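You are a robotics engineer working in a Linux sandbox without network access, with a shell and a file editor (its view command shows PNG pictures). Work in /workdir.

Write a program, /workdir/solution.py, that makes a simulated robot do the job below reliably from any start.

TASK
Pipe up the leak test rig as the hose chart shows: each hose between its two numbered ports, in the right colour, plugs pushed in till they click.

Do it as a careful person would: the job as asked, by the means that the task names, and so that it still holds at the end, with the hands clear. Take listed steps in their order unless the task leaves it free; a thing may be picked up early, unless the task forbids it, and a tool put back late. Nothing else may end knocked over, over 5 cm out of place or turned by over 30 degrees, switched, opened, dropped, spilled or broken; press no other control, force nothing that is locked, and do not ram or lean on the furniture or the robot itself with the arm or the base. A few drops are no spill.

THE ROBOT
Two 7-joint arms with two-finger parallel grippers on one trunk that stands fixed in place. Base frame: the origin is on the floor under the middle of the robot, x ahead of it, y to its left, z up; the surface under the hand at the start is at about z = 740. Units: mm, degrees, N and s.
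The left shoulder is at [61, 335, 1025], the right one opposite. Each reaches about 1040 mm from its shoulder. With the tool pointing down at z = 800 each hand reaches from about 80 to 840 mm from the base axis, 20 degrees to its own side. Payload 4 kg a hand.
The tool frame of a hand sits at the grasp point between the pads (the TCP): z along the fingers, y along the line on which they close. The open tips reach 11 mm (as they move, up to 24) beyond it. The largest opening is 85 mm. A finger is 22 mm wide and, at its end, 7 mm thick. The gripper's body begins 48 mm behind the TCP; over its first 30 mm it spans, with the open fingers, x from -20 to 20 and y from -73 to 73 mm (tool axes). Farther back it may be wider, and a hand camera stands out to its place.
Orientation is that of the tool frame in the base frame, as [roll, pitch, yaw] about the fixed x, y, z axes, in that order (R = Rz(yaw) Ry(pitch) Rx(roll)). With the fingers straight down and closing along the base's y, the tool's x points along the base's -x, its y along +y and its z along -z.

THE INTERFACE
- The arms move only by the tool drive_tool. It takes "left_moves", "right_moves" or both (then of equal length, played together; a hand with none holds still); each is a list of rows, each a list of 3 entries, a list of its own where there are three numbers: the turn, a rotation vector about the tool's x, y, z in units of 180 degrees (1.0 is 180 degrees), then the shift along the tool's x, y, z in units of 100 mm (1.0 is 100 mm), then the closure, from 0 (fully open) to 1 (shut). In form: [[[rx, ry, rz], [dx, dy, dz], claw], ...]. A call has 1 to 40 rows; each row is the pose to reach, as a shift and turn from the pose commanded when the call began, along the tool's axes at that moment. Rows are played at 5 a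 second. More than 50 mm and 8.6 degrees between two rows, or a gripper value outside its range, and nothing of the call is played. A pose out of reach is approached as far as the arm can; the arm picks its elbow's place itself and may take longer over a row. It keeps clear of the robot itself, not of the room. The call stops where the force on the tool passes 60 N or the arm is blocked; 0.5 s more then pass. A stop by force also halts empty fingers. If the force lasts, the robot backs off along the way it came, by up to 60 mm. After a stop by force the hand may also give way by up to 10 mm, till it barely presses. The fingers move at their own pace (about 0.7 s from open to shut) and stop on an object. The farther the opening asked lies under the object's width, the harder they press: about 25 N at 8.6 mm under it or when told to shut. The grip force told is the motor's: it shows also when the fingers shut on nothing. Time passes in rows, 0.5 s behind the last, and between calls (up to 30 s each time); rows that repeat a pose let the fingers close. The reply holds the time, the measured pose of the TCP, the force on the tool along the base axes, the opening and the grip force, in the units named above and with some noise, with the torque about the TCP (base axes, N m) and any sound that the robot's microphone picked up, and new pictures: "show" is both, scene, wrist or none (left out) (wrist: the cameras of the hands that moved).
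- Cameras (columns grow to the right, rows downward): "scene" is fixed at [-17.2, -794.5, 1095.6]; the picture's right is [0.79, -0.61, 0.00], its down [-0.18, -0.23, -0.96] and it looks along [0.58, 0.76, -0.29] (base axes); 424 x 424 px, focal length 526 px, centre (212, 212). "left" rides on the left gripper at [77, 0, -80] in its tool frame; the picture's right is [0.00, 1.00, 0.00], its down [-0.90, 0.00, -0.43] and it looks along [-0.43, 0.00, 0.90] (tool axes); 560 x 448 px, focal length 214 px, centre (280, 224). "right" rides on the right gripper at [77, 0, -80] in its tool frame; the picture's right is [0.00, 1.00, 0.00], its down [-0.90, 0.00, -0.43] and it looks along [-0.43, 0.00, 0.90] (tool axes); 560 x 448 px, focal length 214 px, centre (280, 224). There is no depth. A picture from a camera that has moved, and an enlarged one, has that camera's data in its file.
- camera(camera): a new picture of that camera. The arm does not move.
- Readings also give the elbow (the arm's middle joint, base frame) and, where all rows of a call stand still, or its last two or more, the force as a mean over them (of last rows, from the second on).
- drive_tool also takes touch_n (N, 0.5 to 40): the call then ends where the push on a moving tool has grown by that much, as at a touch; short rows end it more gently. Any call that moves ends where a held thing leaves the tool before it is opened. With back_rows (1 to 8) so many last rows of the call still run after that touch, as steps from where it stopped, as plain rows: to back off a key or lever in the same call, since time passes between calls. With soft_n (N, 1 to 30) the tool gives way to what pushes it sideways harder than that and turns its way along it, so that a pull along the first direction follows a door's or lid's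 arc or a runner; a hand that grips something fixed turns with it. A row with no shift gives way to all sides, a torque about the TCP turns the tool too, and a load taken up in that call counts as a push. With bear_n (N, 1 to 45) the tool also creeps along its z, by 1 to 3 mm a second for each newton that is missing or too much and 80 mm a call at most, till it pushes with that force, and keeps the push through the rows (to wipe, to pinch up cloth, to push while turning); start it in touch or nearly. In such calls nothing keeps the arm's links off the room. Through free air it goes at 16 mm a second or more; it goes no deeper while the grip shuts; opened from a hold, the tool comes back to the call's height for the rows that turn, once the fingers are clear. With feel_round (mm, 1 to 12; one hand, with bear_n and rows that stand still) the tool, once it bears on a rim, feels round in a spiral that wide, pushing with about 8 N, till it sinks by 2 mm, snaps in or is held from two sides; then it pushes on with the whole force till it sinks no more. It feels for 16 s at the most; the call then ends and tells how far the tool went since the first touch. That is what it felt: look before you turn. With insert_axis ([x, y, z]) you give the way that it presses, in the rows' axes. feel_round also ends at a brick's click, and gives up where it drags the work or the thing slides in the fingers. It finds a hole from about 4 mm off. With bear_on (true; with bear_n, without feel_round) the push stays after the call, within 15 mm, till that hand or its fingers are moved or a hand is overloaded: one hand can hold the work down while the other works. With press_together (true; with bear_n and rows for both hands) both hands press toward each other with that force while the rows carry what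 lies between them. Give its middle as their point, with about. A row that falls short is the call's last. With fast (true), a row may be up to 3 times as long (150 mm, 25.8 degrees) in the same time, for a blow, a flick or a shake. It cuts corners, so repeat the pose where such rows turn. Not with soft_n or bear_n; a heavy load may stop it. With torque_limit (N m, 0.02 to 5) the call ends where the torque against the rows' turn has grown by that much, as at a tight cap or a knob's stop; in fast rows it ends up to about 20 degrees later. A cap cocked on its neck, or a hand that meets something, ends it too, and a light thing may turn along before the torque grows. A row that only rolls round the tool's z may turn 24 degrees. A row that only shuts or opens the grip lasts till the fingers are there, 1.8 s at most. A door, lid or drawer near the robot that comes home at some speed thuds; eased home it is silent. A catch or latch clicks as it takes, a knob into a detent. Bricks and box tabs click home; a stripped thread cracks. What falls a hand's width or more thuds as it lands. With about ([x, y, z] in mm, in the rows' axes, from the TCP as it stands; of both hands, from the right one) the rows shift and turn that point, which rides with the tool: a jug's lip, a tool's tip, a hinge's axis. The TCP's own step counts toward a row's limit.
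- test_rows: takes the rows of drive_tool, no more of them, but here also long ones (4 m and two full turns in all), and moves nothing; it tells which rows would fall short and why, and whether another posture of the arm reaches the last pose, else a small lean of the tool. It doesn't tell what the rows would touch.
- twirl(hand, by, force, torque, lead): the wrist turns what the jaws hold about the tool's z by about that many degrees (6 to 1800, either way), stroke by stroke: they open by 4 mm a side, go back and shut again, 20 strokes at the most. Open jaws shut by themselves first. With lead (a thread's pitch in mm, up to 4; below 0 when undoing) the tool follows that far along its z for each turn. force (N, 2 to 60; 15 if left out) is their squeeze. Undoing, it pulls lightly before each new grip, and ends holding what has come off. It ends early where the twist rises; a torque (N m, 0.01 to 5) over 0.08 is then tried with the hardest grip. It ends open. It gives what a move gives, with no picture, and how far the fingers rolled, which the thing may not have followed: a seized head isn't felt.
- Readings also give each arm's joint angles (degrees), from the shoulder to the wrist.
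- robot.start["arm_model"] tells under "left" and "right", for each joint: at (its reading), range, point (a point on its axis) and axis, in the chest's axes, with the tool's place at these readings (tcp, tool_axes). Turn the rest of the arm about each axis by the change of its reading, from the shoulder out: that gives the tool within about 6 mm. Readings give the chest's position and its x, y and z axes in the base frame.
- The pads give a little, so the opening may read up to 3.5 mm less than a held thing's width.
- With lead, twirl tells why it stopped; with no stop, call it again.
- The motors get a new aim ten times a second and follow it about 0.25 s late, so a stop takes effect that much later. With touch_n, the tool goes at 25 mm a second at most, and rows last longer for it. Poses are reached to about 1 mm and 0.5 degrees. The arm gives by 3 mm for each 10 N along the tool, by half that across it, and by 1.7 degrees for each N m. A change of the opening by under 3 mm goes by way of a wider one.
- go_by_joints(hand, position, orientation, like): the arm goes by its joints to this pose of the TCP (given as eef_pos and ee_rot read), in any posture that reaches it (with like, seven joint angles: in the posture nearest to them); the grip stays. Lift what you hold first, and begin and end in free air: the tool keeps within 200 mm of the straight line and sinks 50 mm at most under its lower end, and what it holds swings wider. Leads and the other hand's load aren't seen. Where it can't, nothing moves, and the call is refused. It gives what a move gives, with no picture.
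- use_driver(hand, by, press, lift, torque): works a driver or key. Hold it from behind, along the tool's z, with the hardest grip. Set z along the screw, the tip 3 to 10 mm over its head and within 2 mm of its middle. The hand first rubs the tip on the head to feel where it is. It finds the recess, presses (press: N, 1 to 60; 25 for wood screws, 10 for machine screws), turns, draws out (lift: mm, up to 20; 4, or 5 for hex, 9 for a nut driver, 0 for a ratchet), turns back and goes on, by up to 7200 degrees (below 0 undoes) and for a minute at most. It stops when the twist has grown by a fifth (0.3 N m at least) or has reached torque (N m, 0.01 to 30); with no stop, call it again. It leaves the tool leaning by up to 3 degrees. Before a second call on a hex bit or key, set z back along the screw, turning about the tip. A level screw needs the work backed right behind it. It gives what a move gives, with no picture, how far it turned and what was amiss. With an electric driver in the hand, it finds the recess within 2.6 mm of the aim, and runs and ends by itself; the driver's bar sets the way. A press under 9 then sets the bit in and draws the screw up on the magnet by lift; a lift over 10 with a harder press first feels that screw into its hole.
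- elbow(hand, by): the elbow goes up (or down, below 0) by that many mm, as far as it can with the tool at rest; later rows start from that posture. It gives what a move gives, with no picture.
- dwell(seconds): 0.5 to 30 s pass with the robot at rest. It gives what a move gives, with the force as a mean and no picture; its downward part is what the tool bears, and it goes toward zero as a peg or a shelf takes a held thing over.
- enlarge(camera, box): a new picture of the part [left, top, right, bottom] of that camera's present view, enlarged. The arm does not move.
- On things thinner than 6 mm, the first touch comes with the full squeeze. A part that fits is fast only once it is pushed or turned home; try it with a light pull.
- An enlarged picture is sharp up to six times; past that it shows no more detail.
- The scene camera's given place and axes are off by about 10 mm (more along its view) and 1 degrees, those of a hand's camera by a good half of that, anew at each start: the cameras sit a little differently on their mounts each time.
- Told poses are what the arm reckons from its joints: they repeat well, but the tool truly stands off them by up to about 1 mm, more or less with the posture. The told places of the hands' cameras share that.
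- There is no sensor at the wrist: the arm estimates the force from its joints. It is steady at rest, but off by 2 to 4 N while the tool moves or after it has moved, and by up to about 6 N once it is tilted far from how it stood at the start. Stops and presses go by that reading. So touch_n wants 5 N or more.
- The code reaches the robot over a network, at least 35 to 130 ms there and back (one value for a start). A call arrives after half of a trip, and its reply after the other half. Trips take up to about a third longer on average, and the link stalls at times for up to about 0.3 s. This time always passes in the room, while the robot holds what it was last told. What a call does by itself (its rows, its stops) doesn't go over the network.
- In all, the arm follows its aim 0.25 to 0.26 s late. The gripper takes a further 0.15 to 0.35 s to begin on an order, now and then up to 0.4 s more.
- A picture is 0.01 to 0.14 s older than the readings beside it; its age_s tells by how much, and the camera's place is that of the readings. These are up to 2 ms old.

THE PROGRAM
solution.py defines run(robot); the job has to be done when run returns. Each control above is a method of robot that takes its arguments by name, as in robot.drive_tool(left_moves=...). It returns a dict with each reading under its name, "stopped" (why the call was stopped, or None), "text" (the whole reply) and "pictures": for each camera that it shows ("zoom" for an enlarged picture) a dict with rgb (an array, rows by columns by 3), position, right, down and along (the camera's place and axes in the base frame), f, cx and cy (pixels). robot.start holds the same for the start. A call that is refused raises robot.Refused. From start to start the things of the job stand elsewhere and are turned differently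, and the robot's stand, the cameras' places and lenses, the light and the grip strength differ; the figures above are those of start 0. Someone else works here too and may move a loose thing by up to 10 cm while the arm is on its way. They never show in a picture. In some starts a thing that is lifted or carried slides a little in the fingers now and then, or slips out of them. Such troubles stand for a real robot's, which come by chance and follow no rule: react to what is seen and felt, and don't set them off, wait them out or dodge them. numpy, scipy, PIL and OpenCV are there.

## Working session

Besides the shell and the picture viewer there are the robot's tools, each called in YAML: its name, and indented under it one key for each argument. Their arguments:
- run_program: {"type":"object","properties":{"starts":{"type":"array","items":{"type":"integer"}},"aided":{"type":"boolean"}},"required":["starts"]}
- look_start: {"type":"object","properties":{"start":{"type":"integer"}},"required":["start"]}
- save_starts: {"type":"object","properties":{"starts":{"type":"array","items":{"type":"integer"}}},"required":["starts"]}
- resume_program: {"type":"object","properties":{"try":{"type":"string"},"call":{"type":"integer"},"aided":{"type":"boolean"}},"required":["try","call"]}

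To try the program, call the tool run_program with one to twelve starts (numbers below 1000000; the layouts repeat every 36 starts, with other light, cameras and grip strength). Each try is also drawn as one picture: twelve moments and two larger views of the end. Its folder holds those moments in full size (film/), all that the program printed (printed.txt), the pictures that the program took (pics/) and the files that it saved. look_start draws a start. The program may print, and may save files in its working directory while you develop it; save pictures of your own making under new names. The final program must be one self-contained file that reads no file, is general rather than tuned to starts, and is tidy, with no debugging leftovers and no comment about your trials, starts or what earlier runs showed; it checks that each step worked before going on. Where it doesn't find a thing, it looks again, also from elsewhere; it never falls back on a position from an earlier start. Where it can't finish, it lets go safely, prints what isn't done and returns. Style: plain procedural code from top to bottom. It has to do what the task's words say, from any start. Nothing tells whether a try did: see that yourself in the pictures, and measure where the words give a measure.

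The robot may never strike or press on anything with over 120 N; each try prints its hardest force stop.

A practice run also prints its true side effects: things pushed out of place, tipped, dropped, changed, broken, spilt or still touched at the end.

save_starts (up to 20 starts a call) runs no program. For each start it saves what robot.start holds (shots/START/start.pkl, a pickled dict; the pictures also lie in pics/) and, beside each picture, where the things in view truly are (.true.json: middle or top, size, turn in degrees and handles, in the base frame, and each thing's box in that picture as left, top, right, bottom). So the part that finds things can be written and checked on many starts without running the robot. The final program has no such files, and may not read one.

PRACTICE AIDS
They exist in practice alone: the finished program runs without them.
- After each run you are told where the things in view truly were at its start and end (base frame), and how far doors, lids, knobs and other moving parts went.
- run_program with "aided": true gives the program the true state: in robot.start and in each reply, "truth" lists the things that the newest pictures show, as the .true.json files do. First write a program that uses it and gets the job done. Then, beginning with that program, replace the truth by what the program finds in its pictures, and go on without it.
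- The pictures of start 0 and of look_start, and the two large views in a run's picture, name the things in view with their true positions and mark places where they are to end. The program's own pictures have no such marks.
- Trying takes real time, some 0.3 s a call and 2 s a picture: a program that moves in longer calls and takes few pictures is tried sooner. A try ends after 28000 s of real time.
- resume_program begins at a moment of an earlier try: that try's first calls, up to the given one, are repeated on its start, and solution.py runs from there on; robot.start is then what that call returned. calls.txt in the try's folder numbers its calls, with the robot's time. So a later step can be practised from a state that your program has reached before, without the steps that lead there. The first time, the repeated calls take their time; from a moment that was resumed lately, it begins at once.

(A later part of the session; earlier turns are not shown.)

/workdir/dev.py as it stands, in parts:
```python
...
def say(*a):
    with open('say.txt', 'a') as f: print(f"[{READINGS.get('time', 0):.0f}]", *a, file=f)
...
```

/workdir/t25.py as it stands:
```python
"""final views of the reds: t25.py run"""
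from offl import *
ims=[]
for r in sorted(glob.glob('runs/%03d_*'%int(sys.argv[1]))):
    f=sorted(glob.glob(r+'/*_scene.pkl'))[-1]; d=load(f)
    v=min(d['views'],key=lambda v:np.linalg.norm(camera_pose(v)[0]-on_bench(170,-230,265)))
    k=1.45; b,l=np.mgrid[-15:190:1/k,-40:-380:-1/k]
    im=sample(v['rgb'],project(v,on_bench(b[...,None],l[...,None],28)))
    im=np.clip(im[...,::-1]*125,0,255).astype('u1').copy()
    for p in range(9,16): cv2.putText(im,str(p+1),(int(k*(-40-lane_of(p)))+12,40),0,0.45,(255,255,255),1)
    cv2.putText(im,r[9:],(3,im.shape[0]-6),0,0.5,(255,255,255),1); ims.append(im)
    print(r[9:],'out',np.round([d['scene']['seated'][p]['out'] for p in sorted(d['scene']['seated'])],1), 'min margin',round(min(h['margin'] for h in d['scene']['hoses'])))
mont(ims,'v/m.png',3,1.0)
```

View /workdir/v/m.png

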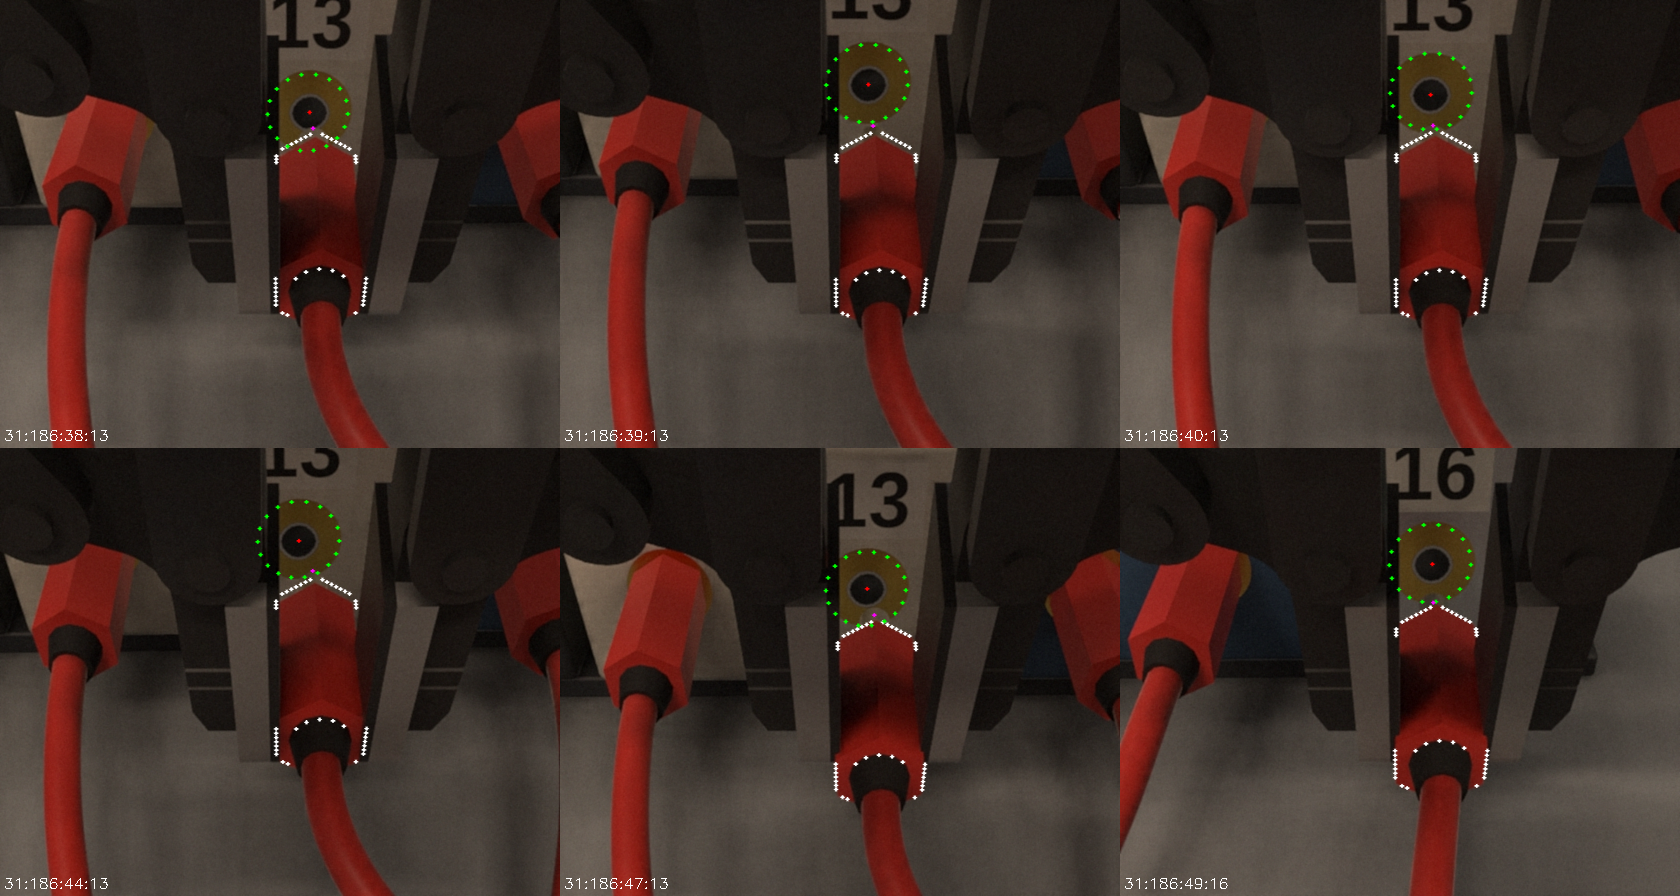

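```bash
cd /workdir && grep -c 'NOT THERE' runs/0[23]*/say.txt | grep -v ':0' | head; cat > sumrun.sh <<'EOF'
#!/bin/bash
for d in runs/$1_start*; do f=$d/say.txt
echo "${d#runs/}: plug_in $(grep -c PLUG_IN $f) park $(grep -c PARK $f) lay_out $(grep -c LAY_OUT $f) lay_open $(grep -c LAY_OPEN $f) unplug $(grep -c UNPLUG $f) pushx $(grep -c 'push x' $f) carryfail $(grep -c 'CARRY FAILED' $f) notthere $(grep -c 'NOT THERE' $f) thud $(grep -c thud $f) short $(grep -c '  short {' $f) missing $(grep '_scene' $f | grep -vc 'plugs 16')"; done
EOF
chmod +x sumrun.sh; ./sumrun.sh 031
```

```text
runs/025_start122/say.txt:5
031_start178: plug_in 16 park 3 lay_out 0 lay_open 0 unplug 0 pushx 0 carryfail 0 notthere 0 thud 0 short 0 missing 0
031_start179: plug_in 16 park 4 lay_out 0 lay_open 0 unplug 0 pushx 0 carryfail 0 notthere 0 thud 0 short 0 missing 0
031_start180: plug_in 17 park 4 lay_out 1 lay_open 0 unplug 0 pushx 0 carryfail 0 notthere 0 thud 0 short 0 missing 0
031_start182: plug_in 16 park 4 lay_out 0 lay_open 0 unplug 0 pushx 0 carryfail 0 notthere 0 thud 0 short 0 missing 0
031_start183: plug_in 16 park 3 lay_out 1 lay_open 0 unplug 0 pushx 0 carryfail 0 notthere 0 thud 0 short 0 missing 0
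031_start184: plug_in 16 park 4 lay_out 1 lay_open 0 unplug 0 pushx 0 carryfail 0 notthere 0 thud 0 short 1 missing 0
031_start185: plug_in 17 park 5 lay_out 1 lay_open 0 unplug 0 pushx 1 carryfail 0 notthere 0 thud 0 short 0 missing 0
031_start186: plug_in 17 park 3 lay_out 0 lay_open 0 unplug 0 pushx 8 carryfail 0 notthere 0 thud 0 short 0 missing 0
031_start187: plug_in 16 park 2 lay_out 0 lay_open 0 unplug 0 pushx 0 carryfail 0 notthere 0 thud 0 short 16 missing 0
031_start188: plug_in 17 park 3 lay_out 1 lay_open 0 unplug 0 pushx 0 carryfail 0 notthere 0 thud 0 short 0 missing 0
031_start189: plug_in 16 park 4 lay_out 0 lay_open 0 unplug 0 pushx 0 carryfail 0 notthere 0 thud 0 short 1 missing 0
031_start190: plug_in 17 park 3 lay_out 1 lay_open 0 unplug 0 pushx 0 carryfail 0 notthere 0 thud 0 short 0 missing 0
```

run_program:
  starts: [191,192,193,194,195,196,198,201,206,208,211,213]

```text
start 191: the program ran to its end; ended at 963 s after 717 calls; force stops 0; side effects: none; picture: runs/032_start191/film.png
truly, at the start (base frame, mm): yellow hose middle [513.0, 449.0, 744.0]; yellow hose plug middle [626.0, 442.0, 748.0], turned -105.0 degrees; yellow hose plug middle [614.0, 398.0, 748.0], turned -105.0 degrees; yellow hose middle [498.0, 159.0, 744.0]; yellow hose plug middle [589.0, 228.0, 748.0], turned -65.0 degrees; yellow hose plug middle [609.0, 187.0, 748.0], turned -65.0 degrees; blue hose middle [574.0, 285.0, 744.0]; blue hose plug middle [670.0, 346.0, 748.0], turned -69.0 degrees; blue hose plug middle [687.0, 303.0, 748.0], turned -69.0 degrees; blue hose middle [512.0, 74.0, 744.0]; blue hose plug middle [619.0, 111.0, 748.0], turned -83.0 degrees; blue hose plug middle [625.0, 65.0, 748.0], turned -83.0 degrees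; blue hose middle [539.0, -120.0, 744.0]; blue hose plug middle [647.0, -84.0, 748.0], turned -83.0 degrees; blue hose plug middle [652.0, -129.0, 748.0], turned -83.0 degrees; red hose middle [508.0, 3.0, 744.0]
truly, at the end (base frame, mm): yellow hose middle [620.0, 338.0, 757.0]; yellow hose plug middle [730.0, 382.0, 770.0], turned -90.0 degrees; yellow hose plug middle [730.0, 294.0, 770.0], turned -90.0 degrees; yellow hose middle [620.0, 297.0, 758.0]; yellow hose plug middle [730.0, 340.0, 770.0], turned -90.0 degrees; yellow hose plug middle [730.0, 252.0, 770.0], turned -90.0 degrees; blue hose middle [620.0, 118.0, 759.0]; blue hose plug middle [730.0, 162.0, 770.0], turned -90.0 degrees; blue hose plug middle [730.0, 74.0, 770.0], turned -90.0 degrees; blue hose middle [627.0, 121.0, 756.0]; blue hose plug middle [730.0, 209.0, 770.0], turned -89.0 degrees; blue hose plug middle [730.0, 32.0, 770.0], turned -91.0 degrees; blue hose middle [622.0, 51.0, 761.0]; blue hose plug middle [730.0, 115.0, 770.0], turned -90.0 degrees; blue hose plug middle [730.0, -15.0, 770.0], turned -90.0 degrees; red hose middle [622.0, -170.0, 759.0]
All hoses are plugged in as the chart shows.

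start 192: the program ran to its end; ended at 925 s after 717 calls; force stops 0; side effects: none; picture: runs/032_start192/film.png
truly, at the start (base frame, mm): yellow hose middle [458.0, 207.0, 748.0]; yellow hose plug middle [515.0, 304.0, 748.0], turned -41.0 degrees; yellow hose plug middle [537.0, 285.0, 748.0], turned -34.0 degrees; yellow hose middle [426.0, 91.0, 744.0]; yellow hose plug middle [540.0, 87.0, 748.0], turned -104.0 degrees; yellow hose plug middle [529.0, 42.0, 748.0], turned -104.0 degrees; blue hose middle [453.0, 158.0, 747.0]; blue hose plug middle [556.0, 126.0, 749.0], turned -117.0 degrees; blue hose plug middle [563.0, 150.0, 748.0], turned -86.0 degrees; blue hose middle [477.0, -56.0, 744.0]; blue hose plug middle [590.0, -44.0, 748.0], turned -96.0 degrees; blue hose plug middle [586.0, -90.0, 748.0], turned -96.0 degrees; blue hose middle [457.0, -262.0, 744.0]; blue hose plug middle [570.0, -245.0, 748.0], turned -93.0 degrees; blue hose plug middle [567.0, -291.0, 748.0], turned -93.0 degrees; red hose middle [402.0, -108.0, 744.0]
truly, at the end (base frame, mm): yellow hose middle [520.0, 189.0, 756.0]; yellow hose plug middle [630.0, 233.0, 770.0], turned -90.0 degrees; yellow hose plug middle [630.0, 144.0, 770.0], turned -90.0 degrees; yellow hose middle [520.0, 147.0, 759.0]; yellow hose plug middle [630.0, 191.0, 770.0], turned -90.0 degrees; yellow hose plug middle [630.0, 102.0, 770.0], turned -90.0 degrees; blue hose middle [520.0, -32.0, 758.0]; blue hose plug middle [630.0, 13.0, 770.0], turned -90.0 degrees; blue hose plug middle [630.0, -76.0, 770.0], turned -90.0 degrees; blue hose middle [527.0, -29.0, 756.0]; blue hose plug middle [630.0, 59.0, 770.0], turned -89.0 degrees; blue hose plug middle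 [630.0, -118.0, 770.0], turned -91.0 degrees; blue hose middle [522.0, -99.0, 761.0]; blue hose plug middle [630.0, -34.0, 770.0], turned -90.0 degrees; blue hose plug middle [630.0, -165.0, 770.0], turned -90.0 degrees; red hose middle [523.0, -364.0, 760.0]
All hoses are plugged in as the chart shows.

start 193: the program ran to its end; ended at 942 s after 721 calls; force stops 0; side effects: none; picture: runs/032_start193/film.png
truly, at the start (base frame, mm): yellow hose middle [471.0, 426.0, 744.0]; yellow hose plug middle [584.0, 410.0, 748.0], turned -110.0 degrees; yellow hose plug middle [569.0, 367.0, 748.0], turned -110.0 degrees; yellow hose middle [507.0, 215.0, 744.0]; yellow hose plug middle [620.0, 227.0, 748.0], turned -95.0 degrees; yellow hose plug middle [616.0, 182.0, 748.0], turned -95.0 degrees; blue hose middle [528.0, 333.0, 744.0]; blue hose plug middle [641.0, 341.0, 748.0], turned -98.0 degrees; blue hose plug middle [635.0, 296.0, 748.0], turned -98.0 degrees; blue hose middle [451.0, 93.0, 748.0]; blue hose plug middle [559.0, 128.0, 749.0], turned -85.0 degrees; blue hose plug middle [565.0, 80.0, 749.0], turned -85.0 degrees; blue hose middle [514.0, -77.0, 744.0]; blue hose plug middle [625.0, -52.0, 748.0], turned -89.0 degrees; blue hose plug middle [626.0, -98.0, 748.0], turned -89.0 degrees; red hose middle [530.0, 79.0, 744.0]
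truly, at the end (base frame, mm): yellow hose middle [570.0, 339.0, 756.0]; yellow hose plug middle [680.0, 383.0, 770.0], turned -90.0 degrees; yellow hose plug middle [680.0, 294.0, 770.0], turned -90.0 degrees; yellow hose middle [569.0, 296.0, 759.0]; yellow hose plug middle [680.0, 341.0, 770.0], turned -90.0 degrees; yellow hose plug middle [680.0, 252.0, 770.0], turned -90.0 degrees; blue hose middle [577.0, 121.0, 756.0]; blue hose plug middle [680.0, 209.0, 770.0], turned -89.0 degrees; blue hose plug middle [680.0, 32.0, 770.0], turned -91.0 degrees; blue hose middle [570.0, 118.0, 759.0]; blue hose plug middle [680.0, 163.0, 770.0], turned -90.0 degrees; blue hose plug middle [680.0, 74.0, 770.0], turned -90.0 degrees; blue hose middle [572.0, 51.0, 762.0]; blue hose plug middle [680.0, 116.0, 770.0], turned -90.0 degrees; blue hose plug middle [680.0, -15.0, 770.0], turned -91.0 degrees; red hose middle [572.0, -214.0, 761.0]
All hoses are plugged in as the chart shows.

start 194: the program ran to its end; ended at 1163 s after 846 calls; force stops 0; side effects: none; picture: runs/032_start194/film.png
truly, at the start (base frame, mm): yellow hose middle [426.0, 361.0, 744.0]; yellow hose plug middle [539.0, 343.0, 748.0], turned -111.0 degrees; yellow hose plug middle [522.0, 300.0, 748.0], turned -111.0 degrees; yellow hose middle [382.0, 115.0, 747.0]; yellow hose plug middle [496.0, 115.0, 748.0], turned -102.0 degrees; yellow hose plug middle [488.0, 74.0, 748.0], turned -100.0 degrees; blue hose middle [369.0, 174.0, 746.0]; blue hose plug middle [474.0, 221.0, 748.0], turned -77.0 degrees; blue hose plug middle [479.0, 184.0, 749.0], turned -72.0 degrees; blue hose middle [389.0, 21.0, 744.0]; blue hose plug middle [502.0, 22.0, 748.0],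 turned -101.0 degrees; blue hose plug middle [493.0, -23.0, 748.0], turned -101.0 degrees; blue hose middle [336.0, -223.0, 744.0]; blue hose plug middle [433.0, -164.0, 748.0], turned -70.0 degrees; blue hose plug middle [448.0, -207.0, 748.0], turned -70.0 degrees; red hose middle [372.0, -88.0, 744.0]
truly, at the end (base frame, mm): yellow hose middle [470.0, 238.0, 756.0]; yellow hose plug middle [580.0, 283.0, 770.0], turned -90.0 degrees; yellow hose plug middle [580.0, 194.0, 770.0], turned -90.0 degrees; yellow hose middle [470.0, 196.0, 758.0]; yellow hose plug middle [580.0, 241.0, 770.0], turned -90.0 degrees; yellow hose plug middle [580.0, 152.0, 770.0], turned -90.0 degrees; blue hose middle [470.0, 17.0, 760.0]; blue hose plug middle [580.0, -26.0, 770.0], turned 90.0 degrees; blue hose plug middle [580.0, 62.0, 770.0], turned 90.0 degrees; blue hose middle [477.0, 21.0, 756.0]; blue hose plug middle [580.0, 109.0, 770.0], turned -89.0 degrees; blue hose plug middle [580.0, -68.0, 770.0], turned -91.0 degrees; blue hose middle [472.0, -49.0, 761.0]; blue hose plug middle [580.0, 15.0, 770.0], turned -90.0 degrees; blue hose plug middle [580.0, -115.0, 770.0], turned -90.0 degrees; red hose middle [472.0, -269.0, 758.0]
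All hoses are plugged in as the chart shows.

start 195: the program ran to its end; ended at 994 s after 748 calls; force stops 0; side effects: none; picture: runs/032_start195/film.png
truly, at the start (base frame, mm): yellow hose middle [431.0, 269.0, 744.0]; yellow hose plug middle [536.0, 313.0, 748.0], turned -79.0 degrees; yellow hose plug middle [545.0, 268.0, 748.0], turned -79.0 degrees; yellow hose middle [418.0, 44.0, 746.0]; yellow hose plug middle [529.0, 14.0, 749.0], turned 88.0 degrees; yellow hose plug middle [530.0, 72.0, 749.0], turned 91.0 degrees; blue hose middle [431.0, 135.0, 744.0]; blue hose plug middle [514.0, 214.0, 748.0], turned -59.0 degrees; blue hose plug middle [541.0, 169.0, 748.0], turned -61.0 degrees; blue hose middle [479.0, -19.0, 744.0]; blue hose plug middle [590.0, 5.0, 748.0], turned -88.0 degrees; blue hose plug middle [591.0, -39.0, 748.0], turned -89.0 degrees; blue hose middle [417.0, -204.0, 746.0]; blue hose plug middle [528.0, -198.0, 748.0], turned -98.0 degrees; blue hose plug middle [528.0, -223.0, 748.0], turned -91.0 degrees; red hose middle [409.0, -156.0, 746.0]
truly, at the end (base frame, mm): yellow hose middle [520.0, 239.0, 757.0]; yellow hose plug middle [630.0, 283.0, 770.0], turned -90.0 degrees; yellow hose plug middle [630.0, 194.0, 770.0], turned -90.0 degrees; yellow hose middle [519.0, 196.0, 762.0]; yellow hose plug middle [630.0, 152.0, 770.0], turned 90.0 degrees; yellow hose plug middle [630.0, 241.0, 770.0], turned 90.0 degrees; blue hose middle [520.0, 18.0, 759.0]; blue hose plug middle [630.0, 63.0, 770.0], turned -90.0 degrees; blue hose plug middle [630.0, -26.0, 770.0], turned -90.0 degrees; blue hose middle [527.0, 21.0, 756.0]; blue hose plug middle [630.0, 109.0, 770.0], turned -88.0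 degrees; blue hose plug middle [630.0, -68.0, 770.0], turned -91.0 degrees; blue hose middle [522.0, -49.0, 762.0]; blue hose plug middle [630.0, 16.0, 770.0], turned -90.0 degrees; blue hose plug middle [630.0, -115.0, 770.0], turned -91.0 degrees; red hose middle [522.0, -314.0, 764.0]
All hoses are plugged in as the chart shows.

start 196: the program ran to its end; ended at 918 s after 713 calls; force stops 0; side effects: none; picture: runs/032_start196/film.png
truly, at the start (base frame, mm): yellow hose middle [505.0, 293.0, 746.0]; yellow hose plug middle [616.0, 314.0, 748.0], turned -90.0 degrees; yellow hose plug middle [617.0, 286.0, 748.0], turned -83.0 degrees; yellow hose middle [536.0, 76.0, 744.0]; yellow hose plug middle [645.0, 110.0, 748.0], turned -85.0 degrees; yellow hose plug middle [649.0, 64.0, 748.0], turned -85.0 degrees; blue hose middle [487.0, 230.0, 744.0]; blue hose plug middle [585.0, 180.0, 748.0], turned -129.0 degrees; blue hose plug middle [577.0, 163.0, 748.0], turned -117.0 degrees; blue hose middle [512.0, 8.0, 744.0]; blue hose plug middle [625.0, 24.0, 748.0], turned -94.0 degrees; blue hose plug middle [622.0, -22.0, 748.0], turned -94.0 degrees; blue hose middle [412.0, -162.0, 744.0]; blue hose plug middle [524.0, -146.0, 748.0], turned -94.0 degrees; blue hose plug middle [522.0, -191.0, 748.0], turned -93.0 degrees; red hose middle [524.0, -111.0, 745.0]
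truly, at the end (base frame, mm): yellow hose middle [587.0, 167.0, 762.0]; yellow hose plug middle [679.0, 240.0, 770.0], turned -87.0 degrees; yellow hose plug middle [680.0, 153.0, 771.0], turned -92.0 degrees; yellow hose middle [570.0, 238.0, 755.0]; yellow hose plug middle [680.0, 283.0, 770.0], turned -90.0 degrees; yellow hose plug middle [680.0, 194.0, 769.0], turned -90.0 degrees; blue hose middle [570.0, 18.0, 759.0]; blue hose plug middle [680.0, 63.0, 770.0], turned -90.0 degrees; blue hose plug middle [680.0, -26.0, 770.0], turned -90.0 degrees; blue hose middle [577.0, 21.0, 756.0]; blue hose plug middle [680.0, 109.0, 770.0], turned -89.0 degrees; blue hose plug middle [680.0, -68.0, 770.0], turned -91.0 degrees; blue hose middle [572.0, -49.0, 760.0]; blue hose plug middle [680.0, 16.0, 770.0], turned -90.0 degrees; blue hose plug middle [680.0, -115.0, 770.0], turned -90.0 degrees; red hose middle [587.0, -235.0, 762.0]
All hoses are plugged in as the chart shows.

start 198: the program ran to its end; ended at 1047 s after 791 calls; force stops 0; side effects: none; picture: runs/032_start198/film.png
truly, at the start (base frame, mm): yellow hose middle [467.0, 407.0, 748.0]; yellow hose plug middle [556.0, 482.0, 749.0], turned -62.0 degrees; yellow hose plug middle [578.0, 430.0, 748.0], turned -64.0 degrees; yellow hose middle [468.0, 272.0, 744.0]; yellow hose plug middle [581.0, 280.0, 748.0], turned -98.0 degrees; yellow hose plug middle [575.0, 234.0, 748.0], turned -98.0 degrees; blue hose middle [437.0, 395.0, 747.0]; blue hose plug middle [548.0, 374.0, 749.0], turned -111.0 degrees; blue hose plug middle [535.0, 337.0, 748.0], turned -112.0 degrees; blue hose middle [476.0, 147.0, 744.0]; blue hose plug middle [589.0, 153.0, 748.0],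 turned -98.0 degrees; blue hose plug middle [582.0, 108.0, 748.0], turned -98.0 degrees; blue hose middle [529.0, -42.0, 744.0]; blue hose plug middle [641.0, -23.0, 748.0], turned -92.0 degrees; blue hose plug middle [639.0, -69.0, 748.0], turned -92.0 degrees; red hose middle [457.0, 50.0, 744.0]
truly, at the end (base frame, mm): yellow hose middle [570.0, 389.0, 756.0]; yellow hose plug middle [680.0, 433.0, 770.0], turned -90.0 degrees; yellow hose plug middle [680.0, 344.0, 770.0], turned -90.0 degrees; yellow hose middle [570.0, 347.0, 758.0]; yellow hose plug middle [680.0, 391.0, 770.0], turned -90.0 degrees; yellow hose plug middle [680.0, 302.0, 770.0], turned -90.0 degrees; blue hose middle [570.0, 168.0, 758.0]; blue hose plug middle [680.0, 213.0, 770.0], turned -90.0 degrees; blue hose plug middle [680.0, 124.0, 770.0], turned -90.0 degrees; blue hose middle [577.0, 171.0, 756.0]; blue hose plug middle [680.0, 260.0, 770.0], turned -89.0 degrees; blue hose plug middle [680.0, 82.0, 770.0], turned -91.0 degrees; blue hose middle [572.0, 101.0, 760.0]; blue hose plug middle [680.0, 166.0, 770.0], turned -90.0 degrees; blue hose plug middle [680.0, 35.0, 769.0], turned -91.0 degrees; red hose middle [572.0, -164.0, 759.0]
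All hoses are plugged in as the chart shows.

start 201: the program ran to its end; ended at 1145 s after 976 calls; force stops 0; side effects: none; picture: runs/032_start201/film.png
truly, at the start (base frame, mm): yellow hose middle [430.0, 350.0, 744.0]; yellow hose plug middle [540.0, 377.0, 748.0], turned -88.0 degrees; yellow hose plug middle [542.0, 331.0, 748.0], turned -88.0 degrees; yellow hose middle [530.0, 127.0, 763.0]; yellow hose plug middle [616.0, 199.0, 750.0], turned -140.0 degrees; yellow hose plug middle [636.0, 155.0, 747.0], turned -20.0 degrees; blue hose middle [517.0, 236.0, 744.0]; blue hose plug middle [623.0, 278.0, 748.0], turned -80.0 degrees; blue hose plug middle [631.0, 233.0, 748.0], turned -80.0 degrees; blue hose middle [506.0, 105.0, 748.0]; blue hose plug middle [594.0, 37.0, 748.0], turned -137.0 degrees; blue hose plug middle [582.0, 24.0, 748.0], turned -126.0 degrees; blue hose middle [484.0, -150.0, 744.0]; blue hose plug middle [596.0, -132.0, 748.0], turned -92.0 degrees; blue hose plug middle [594.0, -178.0, 748.0], turned -92.0 degrees; red hose middle [466.0, -41.0, 744.0]
truly, at the end (base frame, mm): yellow hose middle [570.0, 288.0, 757.0]; yellow hose plug middle [680.0, 333.0, 770.0], turned -90.0 degrees; yellow hose plug middle [680.0, 244.0, 770.0], turned -90.0 degrees; yellow hose middle [570.0, 245.0, 763.0]; yellow hose plug middle [680.0, 202.0, 770.0], turned 90.0 degrees; yellow hose plug middle [680.0, 291.0, 770.0], turned 90.0 degrees; blue hose middle [577.0, 71.0, 757.0]; blue hose plug middle [680.0, 159.0, 770.0], turned -89.0 degrees; blue hose plug middle [680.0, -18.0, 770.0], turned -91.0 degrees; blue hose middle [570.0, 67.0, 761.0]; blue hose plug middle [680.0, 24.0, 770.0],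 turned 90.0 degrees; blue hose plug middle [680.0, 112.0, 770.0], turned 90.0 degrees; blue hose middle [572.0, 1.0, 762.0]; blue hose plug middle [680.0, 65.0, 770.0], turned -90.0 degrees; blue hose plug middle [680.0, -65.0, 770.0], turned -90.0 degrees; red hose middle [572.0, -264.0, 760.0]
All hoses are plugged in as the chart shows.

start 206: the program ran to its end; ended at 945 s after 721 calls; force stops 0; side effects: none; picture: runs/032_start206/film.png
truly, at the start (base frame, mm): yellow hose middle [533.0, 491.0, 744.0]; yellow hose plug middle [639.0, 449.0, 748.0], turned -123.0 degrees; yellow hose plug middle [614.0, 411.0, 748.0], turned -123.0 degrees; yellow hose middle [469.0, 191.0, 744.0]; yellow hose plug middle [582.0, 201.0, 748.0], turned -96.0 degrees; yellow hose plug middle [577.0, 156.0, 748.0], turned -96.0 degrees; blue hose middle [507.0, 269.0, 744.0]; blue hose plug middle [618.0, 295.0, 748.0], turned -89.0 degrees; blue hose plug middle [619.0, 249.0, 748.0], turned -89.0 degrees; blue hose middle [577.0, 75.0, 744.0]; blue hose plug middle [666.0, 145.0, 748.0], turned -63.0 degrees; blue hose plug middle [688.0, 104.0, 748.0], turned -64.0 degrees; blue hose middle [510.0, -123.0, 744.0]; blue hose plug middle [618.0, -105.0, 748.0], turned -93.0 degrees; blue hose plug middle [624.0, -127.0, 748.0], turned -83.0 degrees; red hose middle [480.0, 18.0, 748.0]
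truly, at the end (base frame, mm): yellow hose middle [620.0, 338.0, 757.0]; yellow hose plug middle [730.0, 383.0, 770.0], turned -90.0 degrees; yellow hose plug middle [730.0, 294.0, 770.0], turned -90.0 degrees; yellow hose middle [619.0, 297.0, 759.0]; yellow hose plug middle [730.0, 341.0, 770.0], turned -90.0 degrees; yellow hose plug middle [730.0, 252.0, 770.0], turned -90.0 degrees; blue hose middle [620.0, 118.0, 759.0]; blue hose plug middle [730.0, 163.0, 770.0], turned -90.0 degrees; blue hose plug middle [730.0, 74.0, 770.0], turned -90.0 degrees; blue hose middle [627.0, 121.0, 756.0]; blue hose plug middle [730.0, 209.0, 770.0], turned -89.0 degrees; blue hose plug middle [730.0, 32.0, 770.0], turned -91.0 degrees; blue hose middle [622.0, 51.0, 762.0]; blue hose plug middle [730.0, 116.0, 770.0], turned -90.0 degrees; blue hose plug middle [730.0, -15.0, 770.0], turned -91.0 degrees; red hose middle [622.0, -215.0, 763.0]
All hoses are plugged in as the chart shows.

start 208: the program ran to its end; ended at 1088 s after 811 calls; force stops 0; side effects: none; picture: runs/032_start208/film.png
truly, at the start (base frame, mm): yellow hose middle [491.0, 400.0, 748.0]; yellow hose plug middle [464.0, 511.0, 748.0], turned 3.0 degrees; yellow hose plug middle [498.0, 511.0, 748.0], turned 8.0 degrees; yellow hose middle [493.0, 284.0, 744.0]; yellow hose plug middle [606.0, 273.0, 748.0], turned -107.0 degrees; yellow hose plug middle [593.0, 229.0, 748.0], turned -107.0 degrees; blue hose middle [504.0, 344.0, 746.0]; blue hose plug middle [614.0, 372.0, 748.0], turned -88.0 degrees; blue hose plug middle [616.0, 321.0, 748.0], turned -89.0 degrees; blue hose middle [516.0, 165.0, 744.0]; blue hose plug middle [630.0, 163.0, 748.0], turned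 -103.0 degrees; blue hose plug middle [619.0, 118.0, 748.0], turned -103.0 degrees; blue hose middle [434.0, -13.0, 744.0]; blue hose plug middle [550.0, -3.0, 754.0], turned -97.0 degrees; blue hose plug middle [534.0, -72.0, 748.0], turned -108.0 degrees; red hose middle [523.0, 18.0, 746.0]
truly, at the end (base frame, mm): yellow hose middle [570.0, 388.0, 757.0]; yellow hose plug middle [680.0, 433.0, 770.0], turned -90.0 degrees; yellow hose plug middle [680.0, 344.0, 770.0], turned -90.0 degrees; yellow hose middle [570.0, 346.0, 759.0]; yellow hose plug middle [680.0, 391.0, 770.0], turned -90.0 degrees; yellow hose plug middle [680.0, 302.0, 770.0], turned -90.0 degrees; blue hose middle [570.0, 169.0, 758.0]; blue hose plug middle [680.0, 213.0, 770.0], turned -90.0 degrees; blue hose plug middle [680.0, 124.0, 770.0], turned -90.0 degrees; blue hose middle [577.0, 171.0, 756.0]; blue hose plug middle [680.0, 259.0, 770.0], turned -89.0 degrees; blue hose plug middle [680.0, 82.0, 770.0], turned -91.0 degrees; blue hose middle [572.0, 101.0, 761.0]; blue hose plug middle [680.0, 166.0, 770.0], turned -90.0 degrees; blue hose plug middle [680.0, 35.0, 770.0], turned -91.0 degrees; red hose middle [572.0, -120.0, 759.0]
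All hoses are plugged in as the chart shows.

start 211: the program ran to its end; ended at 954 s after 719 calls; force stops 0; side effects: none; picture: runs/032_start211/film.png
truly, at the start (base frame, mm): yellow hose middle [580.0, 368.0, 744.0]; yellow hose plug middle [688.0, 404.0, 748.0], turned -83.0 degrees; yellow hose plug middle [693.0, 358.0, 748.0], turned -83.0 degrees; yellow hose middle [504.0, 235.0, 747.0]; yellow hose plug middle [618.0, 217.0, 748.0], turned -116.0 degrees; yellow hose plug middle [598.0, 176.0, 748.0], turned -116.0 degrees; blue hose middle [451.0, 313.0, 744.0]; blue hose plug middle [562.0, 295.0, 748.0], turned -109.0 degrees; blue hose plug middle [554.0, 277.0, 748.0], turned -97.0 degrees; blue hose middle [572.0, 197.0, 744.0]; blue hose plug middle [679.0, 159.0, 748.0], turned -121.0 degrees; blue hose plug middle [655.0, 120.0, 748.0], turned -121.0 degrees; blue hose middle [463.0, -28.0, 744.0]; blue hose plug middle [574.0, -2.0, 748.0], turned -89.0 degrees; blue hose plug middle [575.0, -49.0, 748.0], turned -89.0 degrees; red hose middle [577.0, -55.0, 746.0]
truly, at the end (base frame, mm): yellow hose middle [620.0, 338.0, 757.0]; yellow hose plug middle [730.0, 383.0, 770.0], turned -90.0 degrees; yellow hose plug middle [730.0, 294.0, 770.0], turned -90.0 degrees; yellow hose middle [620.0, 288.0, 761.0]; yellow hose plug middle [730.0, 341.0, 770.0], turned -90.0 degrees; yellow hose plug middle [730.0, 252.0, 770.0], turned -90.0 degrees; blue hose middle [627.0, 121.0, 756.0]; blue hose plug middle [730.0, 209.0, 770.0], turned -88.0 degrees; blue hose plug middle [730.0, 32.0, 770.0], turned -91.0 degrees; blue hose middle [622.0, 51.0, 762.0]; blue hose plug middle [730.0, 116.0, 770.0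], turned -90.0 degrees; blue hose plug middle [730.0, -15.0, 770.0], turned -91.0 degrees; blue hose middle [620.0, 118.0, 759.0]; blue hose plug middle [730.0, 163.0, 770.0], turned -90.0 degrees; blue hose plug middle [730.0, 74.0, 770.0], turned -90.0 degrees; red hose middle [623.0, -211.0, 760.0]
All hoses are plugged in as the chart shows.

start 213: the program ran to its end; ended at 969 s after 751 calls; force stops 0; side effects: none; picture: runs/032_start213/film.png
truly, at the start (base frame, mm): yellow hose middle [391.0, 307.0, 744.0]; yellow hose plug middle [503.0, 326.0, 748.0], turned -92.0 degrees; yellow hose plug middle [502.0, 280.0, 748.0], turned -92.0 degrees; yellow hose middle [398.0, 133.0, 748.0]; yellow hose plug middle [505.0, 118.0, 750.0], turned 91.0 degrees; yellow hose plug middle [501.0, 93.0, 748.0], turned 61.0 degrees; blue hose middle [417.0, 218.0, 744.0]; blue hose plug middle [530.0, 229.0, 748.0], turned -96.0 degrees; blue hose plug middle [525.0, 183.0, 748.0], turned -96.0 degrees; blue hose middle [398.0, 24.0, 744.0]; blue hose plug middle [506.0, 6.0, 748.0], turned -112.0 degrees; blue hose plug middle [504.0, -14.0, 748.0], turned -100.0 degrees; blue hose middle [386.0, -249.0, 746.0]; blue hose plug middle [486.0, -188.0, 748.0], turned -70.0 degrees; blue hose plug middle [500.0, -245.0, 749.0], turned -76.0 degrees; red hose middle [415.0, -133.0, 744.0]
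truly, at the end (base frame, mm): yellow hose middle [470.0, 238.0, 756.0]; yellow hose plug middle [580.0, 283.0, 770.0], turned -90.0 degrees; yellow hose plug middle [580.0, 194.0, 770.0], turned -90.0 degrees; yellow hose middle [469.0, 195.0, 763.0]; yellow hose plug middle [580.0, 152.0, 770.0], turned 90.0 degrees; yellow hose plug middle [580.0, 240.0, 770.0], turned 91.0 degrees; blue hose middle [470.0, 18.0, 758.0]; blue hose plug middle [580.0, 63.0, 770.0], turned -90.0 degrees; blue hose plug middle [580.0, -26.0, 770.0], turned -90.0 degrees; blue hose middle [477.0, 20.0, 756.0]; blue hose plug middle [580.0, 109.0, 770.0], turned -89.0 degrees; blue hose plug middle [580.0, -68.0, 770.0], turned -91.0 degrees; blue hose middle [472.0, -49.0, 761.0]; blue hose plug middle [580.0, 16.0, 770.0], turned -90.0 degrees; blue hose plug middle [580.0, -115.0, 770.0], turned -90.0 degrees; red hose middle [473.0, -314.0, 760.0]
All hoses are plugged in as the chart shows.
```

```bash
cd /workdir && python3 t25.py 032; ./sumrun.sh 032
```

```text
start191 out [ 1.4  1.9  1.6  1.   1.7  1.4  1.1  1.5  1.7  1.3  1.3 -0.2 -0.3  1.1  1.2  1.1] min margin 21
start192 out [1.2 1.4 1.6 1.4 1.5 1.6 1.7 1.7 1.9 1.4 1.4 0.2 0.2 1.3 1.3 1.7] min margin 21
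start193 out [ 1.8  2.6  2.3  2.7  2.   1.8  1.5  1.6  2.1  1.9  1.4 -0.1  1.9  1.7  1.5  1.4] min margin 18
start194 out [ 1.3  1.5  1.3  1.6  1.3  1.3  1.1  1.4  1.6  1.2  1.2 -0.4 -0.3  1.1  1.2  1.2] min margin 16
start195 out [1.4 1.8 1.2 1.7 1.3 1.3 1.4 1.4 1.5 0.7 0.8 0.  1.  1.  0.9 1. ] min margin 21
start196 out [ 0.9  1.7  1.6  1.3  1.3  1.2  1.2  1.3  1.1  0.4  0.8 -0.7  0.3  0.7  0.5  0.9] min margin 25
start198 out [ 1.2  1.3  1.6  1.7  1.4  1.2  1.2  1.5  1.5  1.3  1.3 -0.6 -0.6  1.1  0.9  1.2] min margin 21
start201 out [ 0.6  1.4  1.9  0.5  1.6  1.8  1.5  1.9  1.8  1.2 -1.9 -0.2  0.   1.   0.3 -0.5] min margin 20
start206 out [1.6 2.4 2.1 2.3 2.1 1.7 2.1 2.1 1.6 1.  1.3 0.4 0.4 1.4 1.2 1.6] min margin 21
start208 out [1.5 2.3 1.8 1.8 1.8 1.5 1.7 1.5 1.6 1.5 1.4 0.1 1.1 1.2 1.4 1.4] min margin 21
start211 out [ 1.5  2.2  1.7  1.3  1.4  1.5  1.2  1.7  1.9  1.5 -1.7 -0.2  1.5  1.3  1.3  1.2] min margin 22
start213 out [ 0.9  1.6  1.5  1.4  1.3  1.   0.2  1.8  1.3  0.4 -0.   0.7  0.7  1.3  1.3  1.1] min margin 19
032_start191: plug_in 16 park 4 lay_out 0 lay_open 0 unplug 0 pushx 0 carryfail 0 notthere 0 thud 0 short 0 missing 0
032_start192: plug_in 16 park 4 lay_out 1 lay_open 0 unplug 0 pushx 0 carryfail 0 notthere 0 thud 0 short 0 missing 0
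032_start193: plug_in 16 park 4 lay_out 0 lay_open 0 unplug 0 pushx 0 carryfail 0 notthere 0 thud 0 short 0 missing 0
032_start194: plug_in 18 park 6 lay_out 4 lay_open 0 unplug 0 pushx 1 carryfail 0 notthere 0 thud 0 short 1 missing 0
032_start195: plug_in 16 park 5 lay_out 1 lay_open 0 unplug 0 pushx 0 carryfail 0 notthere 0 thud 0 short 1 missing 0
032_start196: plug_in 17 park 3 lay_out 0 lay_open 1 unplug 0 pushx 0 carryfail 0 notthere 0 thud 1 short 0 missing 0
032_start198: plug_in 19 park 3 lay_out 2 lay_open 0 unplug 0 pushx 0 carryfail 1 notthere 0 thud 0 short 1 missing 0
032_start201: plug_in 16 park 4 lay_out 2 lay_open 0 unplug 0 pushx 0 carryfail 0 notthere 0 thud 0 short 0 missing 16
032_start206: plug_in 17 park 3 lay_out 1 lay_open 0 unplug 0 pushx 0 carryfail 0 notthere 0 thud 0 short 0 missing 0
032_start208: plug_in 17 park 6 lay_out 2 lay_open 0 unplug 0 pushx 0 carryfail 0 notthere 0 thud 0 short 0 missing 0
032_start211: plug_in 16 park 4 lay_out 0 lay_open 0 unplug 0 pushx 0 carryfail 0 notthere 0 thud 0 short 0 missing 0
032_start213: plug_in 18 park 3 lay_out 1 lay_open 0 unplug 0 pushx 1 carryfail 1 notthere 0 thud 0 short 1 missing 0
```

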